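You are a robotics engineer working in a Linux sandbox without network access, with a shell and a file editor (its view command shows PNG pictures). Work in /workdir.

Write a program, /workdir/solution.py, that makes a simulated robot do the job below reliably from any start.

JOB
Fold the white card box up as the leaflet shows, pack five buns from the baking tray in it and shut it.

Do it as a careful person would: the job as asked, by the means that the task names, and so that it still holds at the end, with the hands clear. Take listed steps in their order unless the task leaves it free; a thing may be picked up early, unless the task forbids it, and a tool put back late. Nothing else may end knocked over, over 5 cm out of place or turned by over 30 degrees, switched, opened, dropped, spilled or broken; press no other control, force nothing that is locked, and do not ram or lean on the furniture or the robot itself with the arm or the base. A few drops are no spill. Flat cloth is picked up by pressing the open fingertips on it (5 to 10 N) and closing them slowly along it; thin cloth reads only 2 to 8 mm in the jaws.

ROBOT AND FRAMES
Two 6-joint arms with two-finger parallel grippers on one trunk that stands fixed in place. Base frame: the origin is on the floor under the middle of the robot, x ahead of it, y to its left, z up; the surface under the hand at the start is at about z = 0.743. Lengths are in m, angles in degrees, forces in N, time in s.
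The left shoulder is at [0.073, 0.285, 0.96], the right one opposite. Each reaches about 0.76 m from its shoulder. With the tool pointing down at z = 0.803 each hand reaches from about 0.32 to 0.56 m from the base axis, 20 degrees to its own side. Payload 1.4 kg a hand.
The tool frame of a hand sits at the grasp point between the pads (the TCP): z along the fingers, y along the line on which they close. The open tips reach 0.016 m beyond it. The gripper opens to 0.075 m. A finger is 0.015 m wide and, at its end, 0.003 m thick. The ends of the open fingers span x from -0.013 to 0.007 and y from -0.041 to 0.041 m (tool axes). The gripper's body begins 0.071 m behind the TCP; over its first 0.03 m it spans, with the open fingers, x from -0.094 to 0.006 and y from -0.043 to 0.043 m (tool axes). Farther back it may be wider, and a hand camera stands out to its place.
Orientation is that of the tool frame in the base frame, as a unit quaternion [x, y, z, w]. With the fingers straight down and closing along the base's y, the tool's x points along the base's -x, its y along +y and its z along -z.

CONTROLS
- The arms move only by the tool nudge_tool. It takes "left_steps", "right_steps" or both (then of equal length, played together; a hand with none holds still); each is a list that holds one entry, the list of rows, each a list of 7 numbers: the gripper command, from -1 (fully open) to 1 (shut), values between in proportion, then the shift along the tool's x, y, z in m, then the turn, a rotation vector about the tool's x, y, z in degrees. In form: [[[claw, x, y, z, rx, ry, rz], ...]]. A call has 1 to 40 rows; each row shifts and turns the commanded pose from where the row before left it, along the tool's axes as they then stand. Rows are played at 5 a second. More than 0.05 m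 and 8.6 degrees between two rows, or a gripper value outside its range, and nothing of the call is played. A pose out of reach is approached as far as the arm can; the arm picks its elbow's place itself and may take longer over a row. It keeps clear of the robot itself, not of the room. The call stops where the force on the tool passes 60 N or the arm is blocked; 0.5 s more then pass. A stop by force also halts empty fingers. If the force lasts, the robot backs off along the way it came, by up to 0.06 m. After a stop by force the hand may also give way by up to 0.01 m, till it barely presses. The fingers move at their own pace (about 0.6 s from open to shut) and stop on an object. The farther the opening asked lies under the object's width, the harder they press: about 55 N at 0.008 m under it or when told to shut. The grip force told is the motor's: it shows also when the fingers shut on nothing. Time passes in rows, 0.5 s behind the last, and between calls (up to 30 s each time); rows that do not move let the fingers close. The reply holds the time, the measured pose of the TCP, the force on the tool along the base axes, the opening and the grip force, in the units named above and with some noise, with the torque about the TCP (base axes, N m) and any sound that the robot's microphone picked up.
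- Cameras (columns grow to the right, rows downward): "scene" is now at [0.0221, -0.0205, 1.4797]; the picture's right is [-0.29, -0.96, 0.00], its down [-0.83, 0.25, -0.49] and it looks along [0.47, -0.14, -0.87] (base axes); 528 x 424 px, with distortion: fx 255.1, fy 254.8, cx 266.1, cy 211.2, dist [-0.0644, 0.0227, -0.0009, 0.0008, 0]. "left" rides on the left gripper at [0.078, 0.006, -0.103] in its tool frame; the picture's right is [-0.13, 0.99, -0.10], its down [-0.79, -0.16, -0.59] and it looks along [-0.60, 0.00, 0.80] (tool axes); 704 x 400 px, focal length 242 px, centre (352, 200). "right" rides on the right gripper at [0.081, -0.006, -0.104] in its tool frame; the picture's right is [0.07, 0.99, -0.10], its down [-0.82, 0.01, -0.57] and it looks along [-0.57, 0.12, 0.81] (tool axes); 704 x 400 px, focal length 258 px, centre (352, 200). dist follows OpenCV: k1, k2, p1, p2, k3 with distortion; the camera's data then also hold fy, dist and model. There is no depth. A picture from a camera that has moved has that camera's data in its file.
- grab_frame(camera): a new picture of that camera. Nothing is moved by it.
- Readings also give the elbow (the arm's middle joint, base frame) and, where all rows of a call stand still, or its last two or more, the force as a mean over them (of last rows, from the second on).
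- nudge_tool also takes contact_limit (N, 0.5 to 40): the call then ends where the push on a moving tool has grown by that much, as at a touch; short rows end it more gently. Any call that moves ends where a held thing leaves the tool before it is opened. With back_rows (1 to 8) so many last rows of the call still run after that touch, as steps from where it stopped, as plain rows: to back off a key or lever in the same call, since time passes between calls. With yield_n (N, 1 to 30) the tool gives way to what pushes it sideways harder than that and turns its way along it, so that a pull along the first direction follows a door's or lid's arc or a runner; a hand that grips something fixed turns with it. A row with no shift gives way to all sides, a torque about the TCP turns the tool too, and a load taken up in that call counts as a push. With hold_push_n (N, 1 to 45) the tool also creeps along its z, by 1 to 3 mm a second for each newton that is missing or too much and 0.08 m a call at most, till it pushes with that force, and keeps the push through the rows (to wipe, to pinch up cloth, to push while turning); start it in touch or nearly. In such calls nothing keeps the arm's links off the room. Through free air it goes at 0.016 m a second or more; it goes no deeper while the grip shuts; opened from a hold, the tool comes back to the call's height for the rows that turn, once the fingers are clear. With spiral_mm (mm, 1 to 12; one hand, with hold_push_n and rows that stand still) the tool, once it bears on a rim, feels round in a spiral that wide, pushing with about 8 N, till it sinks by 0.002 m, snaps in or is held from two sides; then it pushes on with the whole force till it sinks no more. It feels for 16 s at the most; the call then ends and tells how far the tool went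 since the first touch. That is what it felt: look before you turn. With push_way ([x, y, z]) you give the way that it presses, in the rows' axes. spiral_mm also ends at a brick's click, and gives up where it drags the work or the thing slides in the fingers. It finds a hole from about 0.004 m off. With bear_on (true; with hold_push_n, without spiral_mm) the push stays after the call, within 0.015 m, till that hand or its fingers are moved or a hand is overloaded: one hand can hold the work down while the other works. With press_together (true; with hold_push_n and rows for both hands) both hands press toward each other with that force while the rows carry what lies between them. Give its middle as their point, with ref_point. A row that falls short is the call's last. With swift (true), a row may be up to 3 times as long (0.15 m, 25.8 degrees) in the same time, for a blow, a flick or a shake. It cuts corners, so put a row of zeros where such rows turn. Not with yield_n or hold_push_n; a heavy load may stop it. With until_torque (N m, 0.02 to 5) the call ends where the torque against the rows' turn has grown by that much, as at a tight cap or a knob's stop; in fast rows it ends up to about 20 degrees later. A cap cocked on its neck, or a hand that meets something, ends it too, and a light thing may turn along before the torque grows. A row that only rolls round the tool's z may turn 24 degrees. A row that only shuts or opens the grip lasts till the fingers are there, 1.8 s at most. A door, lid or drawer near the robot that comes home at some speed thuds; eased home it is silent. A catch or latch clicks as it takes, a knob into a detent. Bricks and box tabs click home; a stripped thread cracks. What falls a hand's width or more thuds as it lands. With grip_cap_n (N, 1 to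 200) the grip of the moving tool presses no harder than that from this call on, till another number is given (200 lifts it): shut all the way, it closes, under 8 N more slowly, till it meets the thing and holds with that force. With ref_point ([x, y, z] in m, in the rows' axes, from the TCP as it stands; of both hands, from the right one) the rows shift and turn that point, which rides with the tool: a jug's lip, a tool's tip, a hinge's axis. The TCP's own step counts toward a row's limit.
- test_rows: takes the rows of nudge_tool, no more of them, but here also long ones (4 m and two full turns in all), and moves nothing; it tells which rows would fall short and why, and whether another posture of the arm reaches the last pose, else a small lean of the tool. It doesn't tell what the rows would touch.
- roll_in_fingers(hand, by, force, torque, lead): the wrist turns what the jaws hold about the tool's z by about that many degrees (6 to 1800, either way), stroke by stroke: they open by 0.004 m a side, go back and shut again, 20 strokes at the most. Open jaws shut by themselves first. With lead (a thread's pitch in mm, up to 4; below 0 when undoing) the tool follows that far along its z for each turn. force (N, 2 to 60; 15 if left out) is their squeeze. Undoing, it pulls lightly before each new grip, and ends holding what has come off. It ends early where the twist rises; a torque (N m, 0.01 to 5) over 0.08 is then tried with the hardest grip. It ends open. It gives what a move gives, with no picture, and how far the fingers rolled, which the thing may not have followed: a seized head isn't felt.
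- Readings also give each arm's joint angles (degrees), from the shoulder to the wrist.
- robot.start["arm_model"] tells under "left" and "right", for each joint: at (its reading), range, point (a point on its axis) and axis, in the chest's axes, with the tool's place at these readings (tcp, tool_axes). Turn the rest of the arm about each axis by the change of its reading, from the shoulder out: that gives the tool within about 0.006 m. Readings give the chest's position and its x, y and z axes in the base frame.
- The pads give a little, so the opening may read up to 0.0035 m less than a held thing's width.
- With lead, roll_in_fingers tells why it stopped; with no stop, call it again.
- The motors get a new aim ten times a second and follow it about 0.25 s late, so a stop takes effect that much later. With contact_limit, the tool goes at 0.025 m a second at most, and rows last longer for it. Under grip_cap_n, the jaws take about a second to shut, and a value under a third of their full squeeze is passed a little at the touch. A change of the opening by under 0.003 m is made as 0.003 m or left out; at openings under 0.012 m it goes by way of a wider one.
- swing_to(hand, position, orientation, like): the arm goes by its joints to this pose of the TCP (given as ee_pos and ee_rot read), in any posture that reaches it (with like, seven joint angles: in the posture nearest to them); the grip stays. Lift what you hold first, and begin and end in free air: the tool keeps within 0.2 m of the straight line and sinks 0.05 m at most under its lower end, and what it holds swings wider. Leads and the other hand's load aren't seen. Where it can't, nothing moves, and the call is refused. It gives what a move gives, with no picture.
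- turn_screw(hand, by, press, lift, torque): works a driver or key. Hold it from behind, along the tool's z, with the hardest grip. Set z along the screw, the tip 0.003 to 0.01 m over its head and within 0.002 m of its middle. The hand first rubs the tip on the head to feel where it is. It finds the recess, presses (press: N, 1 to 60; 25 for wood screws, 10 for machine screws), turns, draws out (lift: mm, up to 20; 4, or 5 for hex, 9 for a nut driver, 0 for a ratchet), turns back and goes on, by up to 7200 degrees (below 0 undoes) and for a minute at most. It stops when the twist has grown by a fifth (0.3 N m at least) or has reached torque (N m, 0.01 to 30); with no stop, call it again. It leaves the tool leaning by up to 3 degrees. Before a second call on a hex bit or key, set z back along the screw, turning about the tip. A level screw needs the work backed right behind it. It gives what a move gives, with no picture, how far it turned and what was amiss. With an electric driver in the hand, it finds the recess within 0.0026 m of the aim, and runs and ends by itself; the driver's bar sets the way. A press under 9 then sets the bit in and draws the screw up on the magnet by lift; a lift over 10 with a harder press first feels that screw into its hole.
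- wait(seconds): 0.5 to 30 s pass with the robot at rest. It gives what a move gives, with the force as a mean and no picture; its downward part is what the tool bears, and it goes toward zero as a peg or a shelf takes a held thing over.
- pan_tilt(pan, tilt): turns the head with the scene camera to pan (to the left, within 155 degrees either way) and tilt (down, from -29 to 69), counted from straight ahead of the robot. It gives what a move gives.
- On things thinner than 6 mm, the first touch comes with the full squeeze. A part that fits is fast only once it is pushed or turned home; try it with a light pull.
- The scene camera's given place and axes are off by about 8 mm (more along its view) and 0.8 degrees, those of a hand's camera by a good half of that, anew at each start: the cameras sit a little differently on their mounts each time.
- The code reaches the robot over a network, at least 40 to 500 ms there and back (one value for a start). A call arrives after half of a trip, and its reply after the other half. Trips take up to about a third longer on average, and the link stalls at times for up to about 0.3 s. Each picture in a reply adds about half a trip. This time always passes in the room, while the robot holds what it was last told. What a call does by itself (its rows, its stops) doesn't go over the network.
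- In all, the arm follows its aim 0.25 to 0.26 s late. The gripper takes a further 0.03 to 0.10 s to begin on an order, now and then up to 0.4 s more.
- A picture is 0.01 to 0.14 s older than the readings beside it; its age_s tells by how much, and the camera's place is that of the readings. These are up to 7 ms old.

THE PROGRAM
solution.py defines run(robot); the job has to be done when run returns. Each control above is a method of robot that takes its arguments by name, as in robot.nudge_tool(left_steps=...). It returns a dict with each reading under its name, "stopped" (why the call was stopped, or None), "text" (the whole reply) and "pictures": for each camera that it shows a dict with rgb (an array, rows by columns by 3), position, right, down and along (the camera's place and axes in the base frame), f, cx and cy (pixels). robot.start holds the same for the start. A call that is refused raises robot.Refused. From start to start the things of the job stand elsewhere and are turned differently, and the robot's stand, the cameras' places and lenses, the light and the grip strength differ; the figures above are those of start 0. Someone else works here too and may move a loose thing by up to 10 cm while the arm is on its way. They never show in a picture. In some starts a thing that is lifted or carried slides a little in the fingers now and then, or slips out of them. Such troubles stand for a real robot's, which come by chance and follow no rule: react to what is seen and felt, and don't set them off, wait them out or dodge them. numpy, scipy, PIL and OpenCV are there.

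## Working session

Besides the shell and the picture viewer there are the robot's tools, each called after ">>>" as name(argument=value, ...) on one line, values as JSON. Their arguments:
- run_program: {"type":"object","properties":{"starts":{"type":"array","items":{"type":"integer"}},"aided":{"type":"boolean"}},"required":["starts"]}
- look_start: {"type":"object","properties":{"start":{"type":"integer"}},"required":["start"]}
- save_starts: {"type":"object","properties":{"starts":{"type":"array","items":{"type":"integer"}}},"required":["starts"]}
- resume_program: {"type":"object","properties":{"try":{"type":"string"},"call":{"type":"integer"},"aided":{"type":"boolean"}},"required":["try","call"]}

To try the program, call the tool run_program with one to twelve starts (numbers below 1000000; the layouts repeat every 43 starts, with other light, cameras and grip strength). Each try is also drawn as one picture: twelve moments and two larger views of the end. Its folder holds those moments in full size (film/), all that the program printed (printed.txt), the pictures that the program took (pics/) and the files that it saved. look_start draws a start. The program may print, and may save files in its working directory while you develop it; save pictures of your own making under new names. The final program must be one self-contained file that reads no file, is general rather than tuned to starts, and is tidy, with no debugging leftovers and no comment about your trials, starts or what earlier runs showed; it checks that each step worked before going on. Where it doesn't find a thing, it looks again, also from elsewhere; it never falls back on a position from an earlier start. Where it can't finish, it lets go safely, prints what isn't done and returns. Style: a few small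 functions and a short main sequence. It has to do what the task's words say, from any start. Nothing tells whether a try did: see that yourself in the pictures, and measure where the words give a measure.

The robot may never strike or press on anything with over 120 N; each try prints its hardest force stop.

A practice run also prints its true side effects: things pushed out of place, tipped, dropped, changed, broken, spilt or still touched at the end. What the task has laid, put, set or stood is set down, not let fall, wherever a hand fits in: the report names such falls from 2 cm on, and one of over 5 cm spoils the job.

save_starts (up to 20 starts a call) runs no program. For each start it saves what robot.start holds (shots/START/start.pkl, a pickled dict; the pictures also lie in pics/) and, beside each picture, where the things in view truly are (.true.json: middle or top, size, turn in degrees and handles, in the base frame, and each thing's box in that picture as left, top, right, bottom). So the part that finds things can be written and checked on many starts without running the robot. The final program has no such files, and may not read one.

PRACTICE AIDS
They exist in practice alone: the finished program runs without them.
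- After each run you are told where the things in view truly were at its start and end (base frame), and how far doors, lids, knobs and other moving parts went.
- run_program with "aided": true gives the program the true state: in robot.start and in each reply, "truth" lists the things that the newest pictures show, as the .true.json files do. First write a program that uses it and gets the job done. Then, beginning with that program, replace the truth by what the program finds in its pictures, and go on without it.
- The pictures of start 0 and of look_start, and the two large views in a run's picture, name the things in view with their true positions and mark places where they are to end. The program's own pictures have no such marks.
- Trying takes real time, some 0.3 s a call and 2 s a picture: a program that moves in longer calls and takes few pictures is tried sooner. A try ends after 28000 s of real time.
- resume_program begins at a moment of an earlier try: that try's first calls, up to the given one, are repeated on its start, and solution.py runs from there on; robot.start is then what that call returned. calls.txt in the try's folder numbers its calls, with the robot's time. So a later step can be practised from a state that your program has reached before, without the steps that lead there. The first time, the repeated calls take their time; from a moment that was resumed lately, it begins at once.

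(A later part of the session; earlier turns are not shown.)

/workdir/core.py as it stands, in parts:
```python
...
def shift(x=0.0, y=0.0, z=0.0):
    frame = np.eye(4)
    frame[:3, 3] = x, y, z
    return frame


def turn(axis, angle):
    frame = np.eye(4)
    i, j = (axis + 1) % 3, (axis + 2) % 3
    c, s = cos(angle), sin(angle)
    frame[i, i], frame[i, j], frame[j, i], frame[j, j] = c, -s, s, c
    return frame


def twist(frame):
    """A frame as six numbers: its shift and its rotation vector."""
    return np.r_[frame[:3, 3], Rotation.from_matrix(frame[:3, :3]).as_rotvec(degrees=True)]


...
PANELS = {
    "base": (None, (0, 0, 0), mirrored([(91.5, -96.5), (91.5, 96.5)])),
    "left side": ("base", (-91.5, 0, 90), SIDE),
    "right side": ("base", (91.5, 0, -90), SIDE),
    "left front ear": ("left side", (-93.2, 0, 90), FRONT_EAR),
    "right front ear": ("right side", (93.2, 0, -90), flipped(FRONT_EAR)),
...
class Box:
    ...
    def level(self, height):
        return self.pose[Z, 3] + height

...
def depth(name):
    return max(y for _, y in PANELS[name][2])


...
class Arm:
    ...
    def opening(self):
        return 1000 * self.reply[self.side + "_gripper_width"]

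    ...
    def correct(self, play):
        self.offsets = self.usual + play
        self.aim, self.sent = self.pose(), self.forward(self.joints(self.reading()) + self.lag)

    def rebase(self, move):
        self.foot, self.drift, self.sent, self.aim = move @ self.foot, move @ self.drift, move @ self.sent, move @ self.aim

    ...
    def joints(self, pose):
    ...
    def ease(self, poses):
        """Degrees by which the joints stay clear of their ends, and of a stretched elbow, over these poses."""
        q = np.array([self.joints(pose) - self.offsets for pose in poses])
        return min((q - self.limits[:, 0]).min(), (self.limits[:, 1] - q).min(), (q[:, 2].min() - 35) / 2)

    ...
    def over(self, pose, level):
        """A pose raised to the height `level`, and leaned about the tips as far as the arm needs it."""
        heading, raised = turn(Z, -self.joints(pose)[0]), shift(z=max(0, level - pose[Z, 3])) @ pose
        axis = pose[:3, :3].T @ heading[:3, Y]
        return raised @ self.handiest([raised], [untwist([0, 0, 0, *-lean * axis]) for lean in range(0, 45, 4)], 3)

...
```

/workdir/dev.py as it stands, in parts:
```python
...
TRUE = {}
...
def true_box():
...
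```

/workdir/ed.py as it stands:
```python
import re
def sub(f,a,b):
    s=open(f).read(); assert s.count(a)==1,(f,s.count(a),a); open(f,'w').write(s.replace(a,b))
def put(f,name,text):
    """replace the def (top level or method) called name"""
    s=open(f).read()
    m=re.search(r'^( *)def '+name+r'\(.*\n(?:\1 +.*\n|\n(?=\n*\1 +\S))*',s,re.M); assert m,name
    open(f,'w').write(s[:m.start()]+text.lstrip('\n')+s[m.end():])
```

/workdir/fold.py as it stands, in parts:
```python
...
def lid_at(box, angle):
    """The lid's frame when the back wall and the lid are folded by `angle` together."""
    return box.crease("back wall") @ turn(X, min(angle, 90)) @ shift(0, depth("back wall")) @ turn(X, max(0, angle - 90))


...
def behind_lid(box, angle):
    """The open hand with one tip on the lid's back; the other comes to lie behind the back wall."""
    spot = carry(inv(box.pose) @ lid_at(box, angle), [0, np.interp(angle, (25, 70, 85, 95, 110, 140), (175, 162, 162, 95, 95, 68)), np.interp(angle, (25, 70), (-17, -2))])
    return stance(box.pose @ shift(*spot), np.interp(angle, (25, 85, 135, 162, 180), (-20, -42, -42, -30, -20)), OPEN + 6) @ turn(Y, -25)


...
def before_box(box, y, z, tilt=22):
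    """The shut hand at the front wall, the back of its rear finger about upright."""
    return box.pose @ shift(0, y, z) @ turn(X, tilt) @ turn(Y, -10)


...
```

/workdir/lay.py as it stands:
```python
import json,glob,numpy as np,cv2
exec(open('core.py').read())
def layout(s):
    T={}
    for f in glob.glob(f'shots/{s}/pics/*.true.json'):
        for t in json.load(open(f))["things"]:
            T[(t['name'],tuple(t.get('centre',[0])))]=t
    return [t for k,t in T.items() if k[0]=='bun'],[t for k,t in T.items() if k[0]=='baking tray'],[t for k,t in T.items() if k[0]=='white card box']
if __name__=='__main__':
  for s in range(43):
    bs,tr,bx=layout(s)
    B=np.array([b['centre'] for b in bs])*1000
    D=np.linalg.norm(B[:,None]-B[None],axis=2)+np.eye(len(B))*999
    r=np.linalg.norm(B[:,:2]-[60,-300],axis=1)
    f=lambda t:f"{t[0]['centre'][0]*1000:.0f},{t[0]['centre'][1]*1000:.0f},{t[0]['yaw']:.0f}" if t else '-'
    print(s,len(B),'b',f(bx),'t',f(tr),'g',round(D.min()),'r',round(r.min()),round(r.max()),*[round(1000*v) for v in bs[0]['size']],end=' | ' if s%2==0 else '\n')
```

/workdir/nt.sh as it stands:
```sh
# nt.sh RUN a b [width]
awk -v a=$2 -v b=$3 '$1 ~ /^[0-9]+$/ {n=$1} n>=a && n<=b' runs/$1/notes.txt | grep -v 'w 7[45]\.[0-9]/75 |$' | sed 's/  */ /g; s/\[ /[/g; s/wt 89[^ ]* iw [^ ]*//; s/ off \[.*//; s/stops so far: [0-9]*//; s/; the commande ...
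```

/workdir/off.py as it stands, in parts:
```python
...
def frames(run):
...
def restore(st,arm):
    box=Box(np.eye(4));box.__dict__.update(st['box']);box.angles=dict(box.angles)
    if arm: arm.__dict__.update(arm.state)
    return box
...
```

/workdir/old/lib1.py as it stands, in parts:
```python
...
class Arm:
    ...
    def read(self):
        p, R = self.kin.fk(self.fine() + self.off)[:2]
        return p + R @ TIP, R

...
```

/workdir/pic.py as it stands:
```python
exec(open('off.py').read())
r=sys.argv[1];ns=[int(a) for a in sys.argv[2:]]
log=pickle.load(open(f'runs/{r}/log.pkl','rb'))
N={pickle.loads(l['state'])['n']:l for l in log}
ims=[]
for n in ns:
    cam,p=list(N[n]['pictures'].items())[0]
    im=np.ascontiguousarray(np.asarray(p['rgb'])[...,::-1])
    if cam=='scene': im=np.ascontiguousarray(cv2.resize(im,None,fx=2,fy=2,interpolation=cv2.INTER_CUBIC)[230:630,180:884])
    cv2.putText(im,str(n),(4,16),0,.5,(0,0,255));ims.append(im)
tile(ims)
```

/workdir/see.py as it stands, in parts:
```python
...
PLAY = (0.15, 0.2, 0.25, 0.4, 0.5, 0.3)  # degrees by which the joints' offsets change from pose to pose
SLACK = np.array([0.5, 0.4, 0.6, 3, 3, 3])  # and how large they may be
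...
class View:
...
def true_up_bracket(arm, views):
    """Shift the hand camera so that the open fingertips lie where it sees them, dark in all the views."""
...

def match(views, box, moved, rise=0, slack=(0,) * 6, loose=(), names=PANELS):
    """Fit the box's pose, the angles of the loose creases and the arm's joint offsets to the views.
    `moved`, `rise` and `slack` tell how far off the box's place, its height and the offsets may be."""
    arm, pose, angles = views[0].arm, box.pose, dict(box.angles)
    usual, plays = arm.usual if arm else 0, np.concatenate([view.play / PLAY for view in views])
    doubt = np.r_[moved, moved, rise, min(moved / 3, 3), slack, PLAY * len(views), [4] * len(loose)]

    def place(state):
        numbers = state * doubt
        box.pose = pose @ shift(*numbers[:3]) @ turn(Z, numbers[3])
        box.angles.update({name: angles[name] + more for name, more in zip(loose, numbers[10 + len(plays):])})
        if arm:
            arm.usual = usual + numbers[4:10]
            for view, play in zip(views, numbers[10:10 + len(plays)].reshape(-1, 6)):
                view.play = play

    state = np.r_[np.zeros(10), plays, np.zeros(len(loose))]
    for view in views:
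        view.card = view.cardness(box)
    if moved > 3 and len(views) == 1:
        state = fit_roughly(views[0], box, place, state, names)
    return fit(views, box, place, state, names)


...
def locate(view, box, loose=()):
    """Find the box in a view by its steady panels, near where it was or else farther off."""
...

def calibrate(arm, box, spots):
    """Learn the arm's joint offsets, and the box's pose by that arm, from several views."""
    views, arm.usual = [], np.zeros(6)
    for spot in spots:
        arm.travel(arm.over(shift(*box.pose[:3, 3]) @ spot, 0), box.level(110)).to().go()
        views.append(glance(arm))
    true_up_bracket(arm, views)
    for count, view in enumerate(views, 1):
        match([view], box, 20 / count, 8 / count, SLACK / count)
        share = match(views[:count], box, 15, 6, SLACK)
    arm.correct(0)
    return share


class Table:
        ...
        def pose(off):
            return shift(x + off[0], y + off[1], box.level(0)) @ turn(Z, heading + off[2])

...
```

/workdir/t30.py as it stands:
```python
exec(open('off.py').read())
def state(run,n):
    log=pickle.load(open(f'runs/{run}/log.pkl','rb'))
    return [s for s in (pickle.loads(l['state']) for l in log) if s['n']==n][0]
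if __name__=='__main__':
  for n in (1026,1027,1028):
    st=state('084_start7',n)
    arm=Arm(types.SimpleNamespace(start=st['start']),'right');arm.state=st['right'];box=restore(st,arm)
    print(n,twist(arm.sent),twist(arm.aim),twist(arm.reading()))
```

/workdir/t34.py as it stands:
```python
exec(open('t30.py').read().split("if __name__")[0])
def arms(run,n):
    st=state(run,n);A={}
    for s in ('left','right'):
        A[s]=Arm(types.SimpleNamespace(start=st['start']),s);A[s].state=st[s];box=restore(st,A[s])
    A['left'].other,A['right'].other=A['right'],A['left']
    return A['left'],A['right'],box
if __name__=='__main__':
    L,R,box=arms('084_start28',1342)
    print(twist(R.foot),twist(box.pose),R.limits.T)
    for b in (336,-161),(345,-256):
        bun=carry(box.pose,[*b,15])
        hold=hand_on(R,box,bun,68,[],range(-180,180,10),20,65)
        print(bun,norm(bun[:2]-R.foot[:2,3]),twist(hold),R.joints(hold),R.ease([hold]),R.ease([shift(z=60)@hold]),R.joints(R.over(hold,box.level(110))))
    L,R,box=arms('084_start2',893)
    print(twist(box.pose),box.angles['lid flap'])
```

```bash
cd /workdir && cat > t35.py <<'EOF'
exec(open('t34.py').read().split("if __name__=='")[0])
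L,R,box=arms('084_start2',895)
def hold(angle):
    return lid_at(box, angle) @ shift(0, depth("lid")) @ turn(X, box.angles["lid flap"] - angle / 10) @ shift(0, 20) @ turn(X, -90)
print(box.angles['lid flap'],twist(L.foot))
for along in 0,-40:
  for lean in 5,15,25,35,45:
    way=shift(along)@turn(Y,-lean)
    P=[L.over(hold(0) @ shift(z=35)@way,box.level(80)),shift(z=40) @ hold(0) @ shift(z=35)@way]+[hold(a)@way for a in (0,20,40,60,94)]+[hold(52)@shift(z=40)@way]
    print(along,lean,[round(L.ease([p])) for p in P],L.joints(P[0]))
print([round(L.ease([behind_lid(box,a)])) for a in (22,40,70,85,110,140,184)],L.ease([behind_lid(box,22)@shift(0,25)]),L.ease([L.over(behind_lid(box,22)@shift(0,25),box.level(200))]))
print([round(R.ease([p])) for p in (before_box(box,-98,38,45),before_box(box,-132,88),before_box(box,-74,64),box.pose @ shift(0, -110, 100) @ turn(Z, 80) @ turn(Y, -15))])
EOF
python3 t35.py; python3 lay.py | head -50
```

```text
45.17069064694858 [ 54.2 287.2 962.3   0.    0.    0. ]
0 5 [8, -29, -22, -18, 7, 14, 3, 3] [-42.   59.4  51.1  72.   59.  -58.2]
0 15 [5, -25, -18, 3, 20, 27, 18, 17] [-44.7  63.5  45.8  76.2  52.  -57.2]
0 25 [4, -20, -12, 14, 26, 33, 34, 27] [-47.3  66.7  42.9  78.5  44.8 -55.4]
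0 35 [4, -13, 4, 22, 33, 39, 41, 33] [-49.7  68.   44.3  77.5  37.6 -52.1]
0 45 [8, 8, 15, 29, 38, 44, 45, 39] [-52.   67.   50.7  71.7  30.6 -46.3]
-40 5 [10, -31, -24, -6, 12, 18, 5, 7] [-45.2  57.5  55.1  75.4  60.8 -61.1]
-40 15 [6, -27, -20, 8, 23, 29, 18, 19] [-48.1  62.1  49.3  80.4  53.7 -60.9]
-40 25 [10, -23, -8, 19, 31, 37, 32, 30] [-50.9  60.1  55.5  75.7  46.4 -60. ]
-40 35 [9, -9, 9, 26, 36, 42, 44, 36] [-53.6  62.8  54.6  77.1  39.  -58. ]
-40 45 [11, 11, 18, 31, 41, 45, 40, 41] [-56.2  63.9  57.3  75.   31.5 -54.2]
[17, 17, 19, 24, 38, 41, 46] 11.975883679894757 7.358888821094283
[41, 32, 25, 15]
0 5 b 449,38,-4 t 371,-322,125 g 76 r 204 419 48 50 25 | 1 5 b 439,219,-8 t 429,-183,-9 g 69 r 315 469 48 50 25
2 5 b 338,261,18 t 378,-99,137 g 71 r 264 458 51 53 24 | 3 5 b 416,176,-8 t 468,-168,68 g 75 r 335 513 52 54 25
4 5 b 434,125,23 t 446,-297,-153 g 64 r 332 462 46 48 26 | 5 5 b 449,182,-11 t 482,-221,39 g 76 r 359 497 52 55 26
6 5 b 484,91,15 t 413,-283,-157 g 75 r 289 420 51 54 25 | 7 5 b 414,245,-1 t 461,-153,-12 g 76 r 354 513 52 55 26
8 5 b 441,195,11 t 467,-178,107 g 71 r 338 520 50 53 27 | 9 5 b 345,60,8 t 320,-260,81 g 83 r 176 360 51 54 27
10 5 b 420,288,-35 t 405,-91,0 g 78 r 321 488 53 56 25 | 11 5 b 469,291,7 t - g 63 r 363 552 48 51 27
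12 5 b 513,114,1 t 459,-329,-104 g 71 r 293 513 53 56 27 | 13 5 b 370,163,-11 t 420,-190,107 g 76 r 284 476 54 56 28
14 5 b 291,188,-2 t 335,-219,157 g 66 r 189 389 49 52 26 | 15 5 b 338,195,2 t 383,-169,-68 g 67 r 265 447 48 51 24
16 5 b 357,246,-9 t 386,-93,-86 g 68 r 287 493 48 50 25 | 17 5 b 428,292,-8 t - g 76 r 334 471 49 51 25
18 5 b 494,40,-24 t - g 69 r 453 538 53 56 25 | 19 5 b 448,194,-9 t 441,-152,-60 g 70 r 311 507 47 50 26
20 5 b 273,279,8 t 427,-92,-9 g 67 r 343 524 49 51 25 | 21 5 b 466,193,-29 t 430,-175,-124 g 71 r 311 494 51 54 26
22 5 b 502,280,21 t 458,-120,-115 g 64 r 353 508 47 50 28 | 23 5 b 410,100,1 t 438,-225,-89 g 78 r 288 469 46 48 27
24 5 b 464,272,21 t 443,-153,93 g 70 r 307 515 48 50 27 | 25 5 b 469,213,12 t - g 71 r 363 531 48 50 27
26 5 b 402,148,-10 t - g 72 r 367 535 49 52 26 | 27 5 b 477,-10,2 t 525,-350,4 g 78 r 409 530 47 50 28
28 5 b 538,150,36 t - g 68 r 441 641 53 56 24 | 29 5 b 449,125,10 t 438,-223,-174 g 71 r 334 425 48 51 25
30 5 b 473,163,-16 t - g 73 r 371 527 53 55 25 | 31 5 b 452,213,9 t 460,-134,74 g 66 r 349 521 52 54 25
32 5 b 443,144,1 t 399,-237,105 g 65 r 275 425 46 49 28 | 33 5 b 280,274,4 t 394,-105,-90 g 65 r 300 472 49 52 25
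34 5 b 360,313,30 t 439,-156,110 g 64 r 337 493 49 52 26 | 35 5 b 476,144,-10 t 551,-214,-57 g 74 r 409 602 48 50 25
36 5 b 425,320,9 t - g 76 r 362 566 50 53 27 | 37 5 b 503,263,18 t 598,-149,42 g 73 r 507 641 48 50 25
38 5 b 452,233,16 t 382,-166,165 g 82 r 278 432 52 55 27 | 39 5 b 382,194,2 t - g 74 r 286 463 53 56 28
40 5 b 422,95,20 t 533,-212,94 g 79 r 378 556 53 56 27 | 41 5 b 299,170,0 t 375,-180,91 g 78 r 243 435 47 50 26
42 5 b 447,217,-6 t 458,-102,-94 g 65 r 368 531 51 53 28 | 
```

```bash
cd /workdir && cat > /tmp/e.py <<'EOF'
import sys; sys.path.insert(0,'.')
from ed import *
sub('see.py','def match(views, box, moved, rise=0, slack=(0,) * 6, loose=(), names=PANELS):','def match(views, box, moved, rise=0, slack=(0,) * 6, turned=3, loose=(), names=PANELS):')
sub('see.py','''`moved`, `rise` and `slack` tell how far off the box's place, its height and the offsets may be.''','''`moved`, `rise`, `turned` and `slack` tell how far off the box's place, height and heading and the offsets may be.''')
sub('see.py','min(moved / 3, 3)','min(moved / 3, turned)')
sub('see.py','def calibrate(arm, box, spots):','def calibrate(arm, box, spots, turned):')
sub('see.py','SLACK / count)','SLACK / count, turned)')
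sub('see.py','15, 6, SLACK)','15, 6, SLACK, turned)')
EOF
python3 /tmp/e.py; cat > t36.py <<'EOF'
exec(''.join(open(f+'.py').read() for f in 'core see fold buns job'.split()))
fb=find_buns;cal=calibrate
exec(open('t34.py').read().split("if __name__=='")[0])
run=sys.argv[1]
txt=open(f'runs/{run}/notes.txt').read()
mark=lambda k:int((re.search(rf'## {k} \S+ call (\d+)',txt) or [0,9999])[1])
F=[(st,p) for st,cam,arm,p in frames(run) if cam=='right']
def arm_of(st):
    A={}
    for s in ('left','right'):
        A[s]=Arm(types.SimpleNamespace(start=st['start']),s);A[s].state=st[s];box=restore(st,A[s])
    A['left'].other,A['right'].other=A['right'],A['left']
    TRUE.clear();TRUE.update(st['true'])
    return A['right'],box
for turned in 3,0:
    C=[f for f in F if mark(2)<f[0]['n']<=mark(3)][-3:]
    R,box=arm_of(C[0][0]);known=box.pose;views=[]
    for st,p in C:
        R.reply=st['start'];views.append(View(p,R))
    true_up_bracket(R,views)
    for count, view in enumerate(views, 1):
        match([view], box, 20 / count, 8 / count, SLACK / count,turned)
        share = match(views[:count], box, 15, 6, SLACK,turned)
    print(run[9:],turned,f'{share:.2f}',twist(inv(true_box().pose)@box.pose)[[0,1,2,5]],R.usual,'play',np.sqrt(sum((v.play/PLAY)**2 for v in views).sum()).round(1))
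    R.correct(0);R.rebase(known@inv(box.pose))
    E=[];Bn=[]
    for st,p in F:
        if st['n']<=mark(3) or st['n']>mark(8)+170: continue
        A,box=arm_of(st)
        for k in 'foot drift usual offsets bracket'.split(): setattr(A,k,getattr(R,k))
        v=View(p,A)
        if st['n']>mark(8) and A.opening()>70:
            B=fb(v,box)
            if B:
                b=min(B,key=lambda b:norm(b-A.pose()[:3,3]));Bn.append(min((b-t for t in TRUE['buns']),key=norm)[:2])
        else:
            locate(v,box);s=match([v],box,3,4);E.append([*twist(inv(true_box().pose)@box.pose)[[0,1,2,5]],100*s])
    if E: print('    box',np.mean(E,0),np.std(E,0),'buns',*([np.mean(Bn,0),np.std(Bn,0)] if Bn else []))
EOF
for s in 0 12 2 28 33 37 7; do python3 t36.py 084_start$s > /tmp/o$s.txt 2>&1 & done; wait; cat /tmp/o{0,12,2,28,33,37,7}.txt
```

```text
0 3 0.75 [-9.3  1.4  5.6 -0.5] [ 0.   0.1  0.1  2.6 -0.  -2.3] play 2.0
    box [ 2.6  4.7  1.8  1.1 64.4] [1.3 3.1 1.3 1.2 5.6] buns [11.7 -1.8] [2.2 3.2]
0 0 0.76 [-14.6   1.3   5.6   1. ] [-0.1  0.1  0.   2.9  0.2 -1. ] play 2.0
    box [ 3.8  5.7  1.8  1.1 63.9] [1.7 2.2 0.9 1.2 5.4] buns [ 2.3 -1.1] [1.8 2.6]
12 3 0.71 [15.2 -0.9  3.3 -2.2] [-0.2 -0.  -0.1 -1.9 -0.7  1.5] play 1.4
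    box [-2.2  1.9 -3.3 -1.3 51.9] [1.4 3.8 1.1 0.5 9.4] buns [8.6 0.8] [2.  3.5]
12 0 0.71 [ 9.2 -0.1  3.5 -0.6] [-0.3  0.  -0.1 -1.5 -0.3  3. ] play 1.4
    box [-1.5  2.3 -3.6 -1.3 51.8] [1.2 2.3 1.1 0.5 9.1] buns [-2.   0.2] [0.8 1.2]
2 3 0.77 [-1.6 -5.7  3.3  0.7] [ 0.  -0.   0.1  0.4 -1.7  4.2] play 1.9
    box [ 1.3  2.7  2.   0.  64. ] [0. 0. 0. 0. 0.] buns
2 0 0.78 [-2.6 -5.4  3.6  0.8] [-0.1 -0.1  0.1  0.5 -1.6  4.3] play 1.9
    box [ 0.8  3.9  0.9  0.2 69.4] [0. 0. 0. 0. 0.] buns
28 3 0.72 [-1.  -3.3  3.7  3.9] [ 0.1 -0.   0.2 -1.1 -0.2  3.6] play 2.6
    box [ 6.8  2.1 -2.5  1.6 50.9] [6.5 4.6 1.  0.5 6.2] buns [-12.2  -8.6] [3.4 2.4]
28 0 0.72 [ 8.8 -3.6  4.1  1.2] [ 0.3 -0.1  0.3 -1.6 -0.8  1.1] play 2.8
    box [ 5.4  2.6 -3.   1.5 53.3] [3.1 6.7 1.1 0.4 9. ] buns [-1.6 -3.4] [2.5 1. ]
33 3 0.74 [11.1 -4.4  5.1 -2.8] [-0.2 -0.1 -0.2 -0.8 -1.2  2.7] play 2.1
    box [-1.1  3.2  1.  -0.2 56.9] [3.5 5.4 0.5 0.4 6.2] buns [ 7.8 -2.2] [1.2 3.6]
33 0 0.74 [ 1.5 -3.4  6.   0.1] [-0.3 -0.1 -0.3 -0.1 -0.6  5.4] play 2.3
    box [ 0.   4.5  1.5 -0.  59.3] [0.9 5.6 1.2 0.4 8.8] buns [-2.2 -3.4] [0.9 0.8]
37 3 0.63 [12.9 -0.7  4.6 -2. ] [-0.1 -0.1 -0.2 -1.2 -0.6 -0.6] play 1.2
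    box [-1.4 -3.4  1.8  0.3 59.2] [2.4 2.  1.5 0.5 5.2] buns [8.1 9. ] [2.8 3.3]
37 0 0.63 [ 4.9 -0.2  4.5  0.2] [-0.2 -0.1 -0.2 -0.8 -0.1  1.5] play 1.3
    box [ 0.7 -2.8  1.2  0.3 57.9] [1.5 1.3 1.3 0.5 6.2] buns [ 1.9 -0.2] [2.4 2.4]
7 3 0.77 [10.  -5.   4.4 -3.8] [-0.2  0.1 -0.1  1.1 -3.6 -4.3] play 2.2
    box [-4.7 -1.5  0.9 -0.2 61.3] [2.8 5.7 1.  0.3 3.8] buns [10.2  0.8] [3.3 2.7]
7 0 0.75 [-2.3 -3.6  4.7 -0.3] [-0.4  0.1 -0.2  1.7 -3.  -1.1] play 2.5
    box [-2.9  0.9  0.9 -0.2 60.9] [0.8 3.1 0.6 0.4 4.3] buns [-4.4 -3.4] [2.2 1.3]
```

```bash
cd /workdir && for f in core see fold buns job dev; do diff old/v6/$f.py $f.py | grep -c '^[<>]'; done; grep -n 'calibrate(' job.py | cut -c1-80; grep -n 'def shut\|def tuck\|def before_box' fold.py
```

```text
0
12
33
3
0
0
23:    calibrate(left, box, [shift(0, 70, 110) @ turn(Z, -90), shift(40, 20, 120
41:    calibrate(right, box, [shift(0, -170, 70) @ turn(Z, 80) @ turn(Y, -15), s
182:def before_box(box, y, z, tilt=22):
187:def tuck(arm, helper, box):
```

```bash
cd /workdir && for s in 0 33 37 7 12 28 2; do echo s$s; a=$(grep '## 6' runs/084_start$s/notes.txt | sed 's/.*call \([0-9]*\).*/\1/'); b=$(grep '## 7' runs/084_start$s/notes.txt | sed 's/.*call \([0-9]*\).*/\1/'); python3 strokes.py 084_start$s $a $b | cut -c1-400; done; grep -l -i 'moved\|someone' runs/*/notes.txt | head
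```

```text
s0
783 fl 75/0(1) 65/0(-2) 65/4(-2) 65/8(-3) 60/8(-5) 55/8(-6) 49/8(-6) -> 8
812 fl 75/8(1) 66/8(-2) 66/3(-2) 65/8(-3) 65/14(-3) 64/20(-4) 63/30(-4) -> 27
841 fl 75/27(1) 58/37(-7) 50/64(-8) 43/84(-8) 38/96(-7) 75/51(0) 75/51(1) -> 51 54
862 Rw 74/0(-4) 66/0(-4) 64/6(-5) 63/10(-6) 63/16(-7) 59/16(-8) 54/16(-9) -> 16
891 Rw 75/16(-7) 67/2(-8) 67/5(-9) 67/9(-11) 66/16(-11) 65/23(-11) 64/33(-12) -> 26
920 Rw 75/26(-6) 62/26(-11) 55/50(-13) 50/65(-9) 42/78(-5) 75/40(0) 75/40(-1) -> 40 43
941 Rw 75/40(-6) 60/44(-12) 38/90(-22) 27/116(-15) 15/126(-8) 15/126(-3) 75/72(-3) -> 72
964 Rw 75/72(-5) 60/72(-11) 41/116(-20) 18/164(-19) 18/160(-9) 18/160(-9) 75/93(1) -> 93
994 Lw 74/0(12) 65/0(12) 65/5(11) 64/9(10) 64/16(8) 59/3(5) 54/3(3) -> 3
1023 Lw 75/3(11) 65/3(8) 65/6(8) 65/11(7) 64/17(6) 64/24(3) 62/34(1) -> 29
1052 Lw 75/29(10) 59/34(2) 51/63(-3) 44/82(-4) 37/99(-4) 75/54(0) 75/54(-1) -> 54
!! FAILED the left arm was stopped on its way ['fold_the_wings_and_the_flap:1034', 'crease:739', 'lever:718', 'go:276', 'fail:154']
1073 Lw 75/54(12) 53/62(0) 36/98(-6) 17/154(-6) 16/105(22) 16/103(15) 75/105(1) -> 84 89
## 7 fold_the_wings_and_the_flap call 1121 box 425 138 745 -1 Ls89 Rs89 LF?90 RF?90 LB87 RB87 fw?89 wt?85 iw?94 Lw84 Rw92 fl51
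s33
746 fl 74/0(1) 70/0(0) 65/2(-3) 65/6(-4) 64/12(-4) 60/12(-7) 55/12(-8) -> 12
775 fl 75/12(-2) 67/12(-3) 66/2(-4) 66/8(-5) 66/14(-5) 65/20(-6) 64/31(-7) -> 27
804 fl 75/27(2) 60/28(-5) 56/50(-6) 50/67(-7) 45/82(-7) 75/43(1) 75/43(2) -> 43
825 Rw 74/0(-5) 65/0(0) 59/5(-3) 59/10(-1) 58/16(-2) 58/21(-2) 57/30(-2) -> 25
854 Rw 75/25(-6) 62/26(-11) 56/49(-13) 49/65(-10) 43/76(-7) 75/40(-3) 75/40(-2) -> 40 43
875 Rw 75/40(-5) 59/40(-11) 50/70(-15) 30/107(-18) 20/136(-13) 14/154(-11) 75/86(0) -> 86
905 Lw 74/0(11) 67/0(11) 65/5(10) 65/9(10) 64/16(9) 64/22(5) 62/32(4) -> 28
934 Lw 74/28(9) 62/28(1) 56/52(-2) 50/69(-3) 43/84(-2) 75/45(-2) 75/45(-4) -> 45
955 Lw 75/45(9) 60/46(3) 49/77(-6) 26/126(-12) 13/159(-9) 13/159(-3) 75/91(-3) -> 91 88
## 7 fold_the_wings_and_the_flap call 976 box 429 141 735 0 Ls89 Rs89 LF?90 RF?90 LB87 RB86 fw?89 wt?85 iw?94 Lw91 Rw86 fl43
s37
667 fl 74/0(0) 67/0(-2) 66/4(-3) 65/9(-3) 65/15(-4) 64/22(-4) 63/31(-5) -> 27
696 fl 75/27(-1) 62/28(-6) 55/51(-6) 49/68(-5) 42/85(-5) 75/46(2) 75/46(2) -> 46
717 Rw 74/0(-5) 63/0(-2) 61/6(-3) 61/11(-3) 60/17(-3) 60/22(-3) 58/32(-3) -> 26
746 Rw 75/26(-6) 62/26(-11) 56/50(-13) 48/65(-9) 42/75(-7) 75/40(-1) 75/40(-1) -> 40
767 Rw 75/40(-6) 60/42(-11) 45/79(-18) 26/118(-19) 14/153(-16) 14/153(-11) 74/87(0) -> 87
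797 Lw 74/0(11) 68/0(11) 66/5(9) 66/10(9) 65/16(8) 65/21(4) 63/32(3) -> 28
826 Lw 75/28(12) 60/28(4) 56/51(0) 50/68(-1) 45/81(0) 75/43(2) 75/43(1) -> 43
847 Lw 75/43(10) 60/47(1) 37/94(-10) 17/155(-11) 12/114(13) 13/107(-3) 75/85(-14) -> 85
## 7 fold_the_wings_and_the_flap call 868 box 437 133 732 -6 Ls89 Rs89 LF?90 RF?90 LB87 RB87 fw?90 wt?82 iw?97 Lw85 Rw87 fl45
s7
617 fl 74/0(0) 72/0(-1) 66/0(-4) 66/6(-5) 66/12(-5) 65/19(-6) 64/28(-7) -> 26
646 fl 75/26(1) 62/27(-4) 57/51(-6) 54/65(-6) 48/81(-8) 75/42(2) 75/42(2) -> 42
667 Rw 74/0(-2) 60/0(-2) 60/6(-1) 60/10(-1) 59/16(-2) 59/22(-2) 58/31(-2) -> 25
696 Rw 75/25(-7) 63/25(-11) 58/49(-14) 53/68(-14) 47/82(-12) 75/43(-2) 75/43(-1) -> 43
717 Rw 75/43(-6) 60/47(-11) 43/86(-19) 27/123(-18) 15/154(-15) 13/159(-12) 74/90(-1) -> 90
747 Lw 74/0(11) 68/0(12) 66/5(10) 66/9(10) 65/15(7) 64/22(5) 63/32(4) -> 28
776 Lw 75/28(12) 60/28(3) 56/52(-1) 50/71(-3) 43/88(-4) 75/47(0) 75/47(0) -> 47
797 Lw 75/47(11) 60/49(1) 38/93(-10) 26/132(-7) 13/160(-7) 12/161(-3) 75/91(1) -> 91
## 7 fold_the_wings_and_the_flap call 818 box 432 139 733 1 Ls89 Rs89 LF?90 RF?90 LB87 RB87 fw?90 wt?81 iw?98 Lw91 Rw90 fl42
s12
877 fl 74/0(1) 68/0(-1) 68/4(-2) 67/8(-3) 67/14(-4) 66/21(-4) 65/31(-6) -> 27
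906 fl 75/27(1) 62/27(-3) 55/51(-4) 48/73(-5) 40/90(-6) 74/48(1) 74/48(0) -> 48
927 Rw 74/0(-2) 63/0(-1) 63/6(-2) 63/11(-3) 62/16(-4) 62/22(-4) 60/30(-4) -> 10
956 Rw 75/10(-5) 62/11(-10) 57/33(-11) 51/45(-6) 47/54(-5) 74/27(-3) 74/27(1) -> 27
977 Rw 74/27(-3) 62/27(-10) 55/51(-12) 48/68(-9) 42/76(-9) 75/40(-1) 75/40(-1) -> 40
998 Rw 75/40(-4) 59/46(-11) 36/93(-22) 25/126(-14) 13/152(-12) 13/153(-8) 13/110(-19) -> 85
1032 Lw 75/0(12) 65/0(10) 65/6(8) 65/11(6) 64/17(4) 64/24(3) 62/34(2) -> 29
1061 Lw 75/29(11) 60/29(2) 55/52(-1) 48/70(-1) 42/87(-1) 75/46(0) 75/46(0) -> 46
1082 Lw 75/46(10) 54/57(-1) 34/99(-8) 17/155(-8) 13/106(13) 13/106(-3) 75/84(-12) -> 84
## 7 fold_the_wings_and_the_flap call 1103 box 440 133 745 -4 Ls89 Rs89 LF?90 RF?90 LB86 RB87 fw?90 wt?81 iw?98 Lw84 Rw84 fl47
s28
907 fl 74/0(2) 66/0(-2) 65/5(-3) 65/9(-3) 65/15(-4) 64/22(-5) 63/30(-6) -> 27
936 fl 75/27(0) 62/29(-4) 56/53(-6) 49/74(-8) 42/90(-8) 75/48(0) 75/48(0) -> 48
957 Rw 74/0(-5) 63/0(-2) 62/6(-3) 62/10(-4) 61/16(-4) 61/22(-4) 60/31(-3) -> 13 20
986 Rw 75/13(-4) 63/13(-8) 60/35(-11) 57/52(-10) 53/64(-10) 75/33(-1) 75/33(1) -> 33
1007 Rw 75/33(-4) 61/34(-10) 55/58(-14) 43/86(-15) 23/122(-18) 12/145(-9) 75/80(-1) -> 80
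1030 Rw 75/80(-3) 55/80(-12) 40/126(-18) 19/164(-18) 19/160(-9) 19/160(-10) 75/93(-1) -> 93
1060 Lw 75/0(11) 67/2(8) 67/6(7) 67/11(6) 66/17(4) 66/24(2) 64/33(0) -> 30
1089 Lw 75/30(9) 62/31(3) 54/55(-1) 31/98(-7) 13/143(-5) 13/144(2) 75/82(2) -> 82 85
## 7 fold_the_wings_and_the_flap call 1110 box 430 132 745 -5 Ls89 Rs89 LF?90 RF?90 LB87 RB87 fw?89 wt?84 iw?95 Lw82 Rw93 fl48
s2
625 fl 75/0(0) 67/0(-4) 67/4(-5) 66/9(-5) 66/15(-6) 65/22(-6) 64/32(-7) -> 28
654 fl 75/28(0) 61/28(-5) 55/54(-6) 47/74(-7) 40/92(-7) 75/48(2) 75/48(1) -> 48
675 Rw 74/0(-3) 65/0(-4) 63/6(-5) 63/10(-5) 63/17(-5) 62/22(-6) 61/31(-5) -> 14
704 Rw 75/14(-6) 62/14(-11) 60/36(-12) 57/52(-11) 53/64(-10) 75/32(-1) 75/32(-2) -> 32 36
725 Rw 75/32(-6) 62/32(-10) 55/59(-14) 43/87(-14) 21/124(-16) 14/141(-8) 75/77(-3) -> 77
748 Rw 75/77(-6) 58/77(-12) 40/125(-20) 19/164(-18) 19/160(-9) 19/160(-9) 75/92(-1) -> 92
778 Ls 74/89(12) 71/89(11) 66/89(7) 61/89(5) 56/89(4) 51/89(2) 45/89(-1) -> 89
807 Lw 75/0(11) 67/0(7) 67/4(7) 66/9(6) 66/16(5) 65/22(3) 64/31(0) -> 28
836 Lw 75/28(8) 64/28(2) 58/53(-4) 52/71(-6) 46/88(-6) 75/46(-3) 75/46(-2) -> 46
857 Lw 75/46(11) 57/52(2) 34/97(-9) 22/142(-7) 13/158(-5) 14/158(-2) 75/91(0) -> 91 94
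## 7 fold_the_wings_and_the_flap call 878 box 424 180 738 -1 Ls89 Rs89 LF?90 RF?90 LB87 RB87 fw?90 wt?80 iw?99 Lw91 Rw92 fl48
```

```bash
cd /workdir && python3 pic.py 084_start37 927 942 1021 1081 1147 1169; ./nt.sh 084_start37 924 1188 130 | grep -v 'buns\|approach' | awk '{ if ($6+0 < 24) print }' | cut -c1-110 | head -50
```

```text
932 1307s r [179 -174 3] err [0 0 -4 0 0 0] w 2.4/0 |
934 1309s r [178 -174 11] err [-2 0 -8 0 1 0] w 2.4/0 |
947 1339s r [226 -171 5] err [2 1 -1 0 0 0] w 43.9/0 |
949 1341s r [220 -174 10] err [-3 -2 -9 -1 1 0] w 43.9/0 |
967 1380s r [219 -182 5] err [1 1 -2 0 0 0] w 2.2/0 |
969 1382s r [216 -185 10] err [-3 -2 -9 -1 1 0] w 2.2/0 F[-8 -4 -1] g32 |
982 1408s r [188 -244 4] err [0 -1 -4 0 0 0] w 42.2/0 |
984 1409s r [187 -244 15] err [-1 -1 -4 -1 1 0] w 42.2/0 F[-8 -3 0] g2 |
991 1420s r [0 3 8] err [0 -1 -3 0 0 0] w 42.2/0 |
1004 1447s l [-5 -3 4] err [-3 0 -3 0 0 0] w 42.0/0 |
1006 1449s l [-3 -4 17] err [-2 -1 -3 0 0 0] w 42.0/0 |
1013 1458s l [34 57 6] err [-3 0 -2 0 0 0] w 42.0/0 |
1026 1490s r [259 -190 6] err [0 1 -1 0 0 0] w 44.2/0 |
1028 1491s r [253 -191 8] err [-6 -1 -11 -1 1 0] w 44.2/0 |
1046 1531s r [255 -192 9] err [1 1 2 0 0 0] w 43.9/0 |
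1048 1533s r [251 -194 14] err [-3 -1 -5 -1 1 0] w 43.9/0 F[9 2 -3] g4 |
1066 1573s r [252 -196 7] err [1 1 0 0 0 0] w 43.9/0 |
1068 1575s r [247 -199 10] err [-4 -2 -9 -1 1 0] w 43.9/0 |
1086 1611s r [241 -214 6] err [1 0 -1 0 -1 0] w 39.8/0 |
1088 1613s r [240 -214 18] err [0 0 -1 0 0 0] w 39.8/0 |
1095 1625s r [-1 4 9] err [-1 1 2 0 0 0] w 39.8/0 |
1108 1653s l [1 1 6] err [3 4 -1 1 0 0] w 40.3/0 |
1110 1655s l [2 1 19] err [4 4 -1 1 -1 0] w 40.3/0 |
1117 1665s l [-37 57 8] err [0 0 0 0 0 0] w 40.3/0 |
1130 1692s r [238 -323 6] err [-1 1 -1 0 0 0] w 43.7/0 |
1132 1694s r [239 -323 18] err [0 1 -1 0 0 0] w 43.7/0 |
1139 1706s r [-1 4 9] err [-1 1 0 0 0 0] w 43.7/0 |
1152 1732s r [263 -400 9] err [1 1 2 0 0 0] w 39.6/0 |
1154 1734s r [262 -400 19] err [1 1 0 0 0 0] w 39.6/0 |
1161 1748s r [37 -47 9] err [0 0 2 0 0 0] w 39.6/0 |
1174 1774s r [327 -365 6] err [2 1 -1 0 0 0] w 39.8/0 |
1176 1776s r [323 -366 17] err [-2 0 -2 0 1 0] w 39.8/0 |
1183 1788s r [-40 -47 6] err [-3 -1 0 0 0 0] w 39.8/0 |
```

View /workdir/v/a.png

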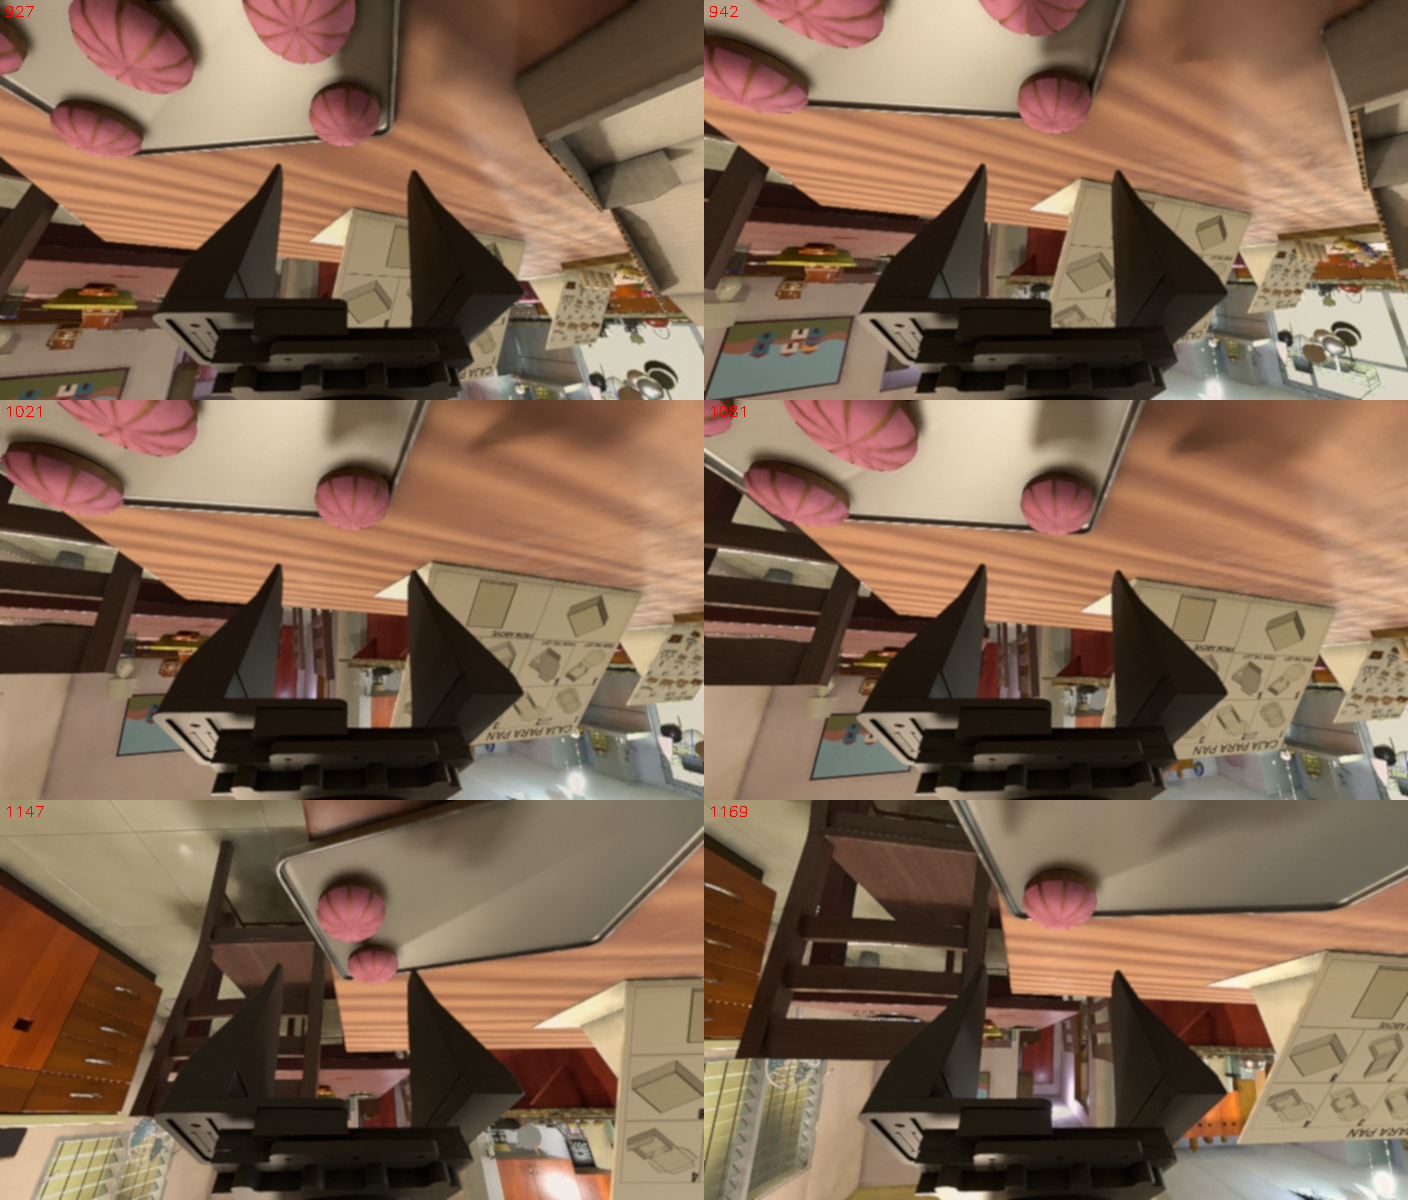

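```bash
cd /workdir && cat > t37.py <<'EOF'
exec(open('off.py').read())
run,a,b=sys.argv[1],int(sys.argv[2]),int(sys.argv[3])
last=None
for l in pickle.load(open(f'runs/{run}/log.pkl','rb')):
    st=pickle.loads(l['state'])
    if a<=st['n']<=b and l['call']!='test_rows' and 'truth' in l:
        arm=Arm(types.SimpleNamespace(start=st['start']),'right');arm.state=st['right'];restore(st,arm)
        p=arm.pose()
        T=[(t['name'][:6],*np.int32(np.multiply(1000,t['centre'])).tolist(),t['yaw']) for t in l['truth'] if t['name']=='baking tray' or t['name']=='bun' and norm(np.multiply(1000,t['centre'])[:2]-p[:2,3])<70]
        print(st['n'],l['call'][:4],np.int32(p[:3,3]),round(math.degrees(math.atan2(p[1,0],p[0,0]))),round(arm.opening()),*T)
EOF
python3 t37.py 084_start37 924 976; python3 t37.py 084_start28 1210 1252
```

```text
924 grab [ 249 -500  960] -40 75
926 nudg [571 -47 800] 30 75 ('bun', 575, -50, 746, 12.0) ('baking', 598, -149, 735, 42.0)
927 grab [571 -47 800] 30 75 ('bun', 575, -50, 746, 12.0) ('baking', 598, -149, 735, 42.0)
929 nudg [576 -46 801] 30 75 ('bun', 575, -50, 746, 12.0) ('baking', 598, -149, 735, 42.0)
930 grab [576 -46 801] 30 75 ('bun', 575, -50, 746, 12.0) ('baking', 598, -149, 735, 42.0)
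932 nudg [576 -46 737] 30 2 ('bun', 553, -112, 746, -172.0) ('bun', 615, -58, 746, -27.0) ('baking', 619, -169, 735, 30.0)
934 nudg [574 -47 746] 30 2 ('bun', 551, -113, 753, -172.0) ('bun', 613, -59, 753, -27.0) ('baking', 618, -170, 739, 30.0)
936 nudg [565 -52 813] 30 55 ('bun', 551, -112, 746, -172.0) ('bun', 613, -58, 746, -27.0) ('baking', 618, -169, 735, 30.0)
938 nudg [ 249 -500  960] -40 75
939 grab [ 249 -500  960] -40 75
941 nudg [611 -55 803] 30 75 ('bun', 613, -58, 746, -27.0) ('baking', 618, -169, 735, 30.0)
942 grab [611 -55 803] 30 75 ('bun', 613, -58, 746, -27.0) ('baking', 618, -169, 735, 30.0)
944 nudg [620 -49 805] 30 75 ('bun', 613, -58, 746, -27.0) ('baking', 618, -169, 735, 30.0)
945 grab [620 -49 805] 30 75 ('bun', 613, -58, 746, -27.0) ('baking', 618, -169, 735, 30.0)
947 nudg [622 -46 740] 30 44 ('bun', 615, -59, 746, -24.0) ('baking', 622, -173, 735, 30.0)
949 nudg [617 -49 744] 30 44 ('bun', 609, -61, 749, -24.0) ('baking', 617, -176, 736, 30.0)
951 nudg [406 141 801] 87 0
952 grab [408 140 803] 87 0
954 nudg [409 137 804] 87 0
956 nudg [408 123 863] 87 55
958 nudg [ 250 -499  961] -40 75
959 grab [ 252 -497  960] -40 75
961 nudg [608 -66 802] 20 75 ('bun', 611, -67, 746, -10.0) ('baking', 616, -175, 735, 30.0)
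962 grab [608 -66 802] 20 75 ('bun', 611, -67, 746, -10.0) ('baking', 616, -175, 735, 30.0)
964 nudg [614 -61 800] 20 75 ('bun', 611, -67, 746, -10.0) ('baking', 616, -175, 735, 30.0)
965 grab [614 -61 800] 20 75 ('bun', 611, -67, 746, -10.0) ('baking', 616, -175, 735, 30.0)
967 nudg [615 -57 739] 20 2 ('bun', 650, -80, 746, -33.0) ('baking', 641, -187, 735, 20.0)
969 nudg [611 -60 744] 20 2 ('bun', 645, -82, 750, -33.0) ('baking', 636, -189, 738, 20.0)
971 nudg [599 -64 812] 20 55 ('bun', 646, -82, 746, -33.0) ('bun', 572, -121, 746, 180.0) ('baking', 637, -189, 735, 20.0)
973 nudg [ 249 -500  959] -40 75
974 grab [ 249 -500  959] -40 75
976 nudg [ 570 -118  800] 20 75 ('bun', 572, -121, 746, 180.0) ('baking', 637, -189, 735, 20.0)
1210 grab [ 251 -501  957] -40 75
1212 nudg [ 486 -162  813] 10 75 ('bun', 480, -166, 760, 115.0) ('baking', 574, -146, 749, 84.0)
1213 grab [ 486 -162  813] 10 75 ('bun', 480, -166, 760, 115.0) ('baking', 574, -146, 749, 84.0)
1215 nudg [ 465 -174  812] 10 75 ('bun', 480, -166, 760, 115.0) ('baking', 574, -146, 749, 84.0)
1216 grab [ 465 -174  812] 10 75 ('bun', 480, -166, 760, 115.0) ('baking', 574, -146, 749, 84.0)
1218 nudg [ 462 -171  749] 10 0 ('bun', 506, -163, 760, 109.0) ('baking', 574, -146, 749, 84.0)
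1220 nudg [ 464 -171  764] 10 0 ('bun', 506, -163, 760, 109.0) ('baking', 574, -146, 749, 84.0)
1222 nudg [ 452 -174  828] 10 55 ('bun', 506, -163, 760, 109.0) ('baking', 574, -146, 749, 84.0)
1224 nudg [ 250 -501  960] -40 75
1225 grab [ 250 -501  960] -40 75
1227 nudg [ 511 -156  810] 10 75 ('bun', 506, -163, 760, 109.0) ('baking', 574, -146, 749, 84.0)
1228 grab [ 511 -156  810] 10 75 ('bun', 506, -163, 760, 109.0) ('baking', 574, -146, 749, 84.0)
1230 nudg [ 489 -168  811] 10 75 ('bun', 506, -163, 760, 109.0) ('baking', 574, -146, 749, 84.0)
1231 grab [ 489 -168  811] 10 75 ('bun', 506, -163, 760, 109.0) ('baking', 574, -146, 749, 84.0)
1233 nudg [ 486 -166  751] 10 24 ('bun', 525, -160, 760, 107.0) ('baking', 574, -146, 749, 84.0)
1235 nudg [ 486 -169  751] 10 0 ('bun', 529, -157, 760, 104.0) ('baking', 574, -146, 749, 84.0)
1237 nudg [ 487 -169  762] 10 0 ('bun', 529, -157, 760, 104.0) ('baking', 574, -146, 749, 84.0)
1239 nudg [ 478 -171  824] 10 54 ('bun', 529, -157, 760, 104.0) ('baking', 574, -146, 749, 84.0)
1241 nudg [ 247 -498  963] -40 75
1242 grab [ 247 -498  963] -40 75
1244 nudg [ 537 -151  807] 10 75 ('bun', 529, -157, 760, 104.0) ('bun', 584, -141, 760, 67.0) ('baking', 574, -146, 749, 84.0)
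1245 grab [ 537 -151  807] 10 75 ('bun', 529, -157, 760, 104.0) ('bun', 584, -141, 760, 67.0) ('baking', 574, -146, 749, 84.0)
1247 nudg [ 512 -165  809] 10 75 ('bun', 529, -157, 760, 104.0) ('baking', 574, -146, 749, 84.0)
1248 grab [ 512 -165  809] 10 75 ('bun', 529, -157, 760, 104.0) ('baking', 574, -146, 749, 84.0)
1250 nudg [ 510 -165  746] 10 47 ('bun', 530, -159, 760, 104.0) ('baking', 574, -146, 749, 84.0)
1252 nudg [ 510 -165  760] 10 47 ('bun', 531, -159, 774, 104.0) ('baking', 574, -146, 749, 84.0)
```

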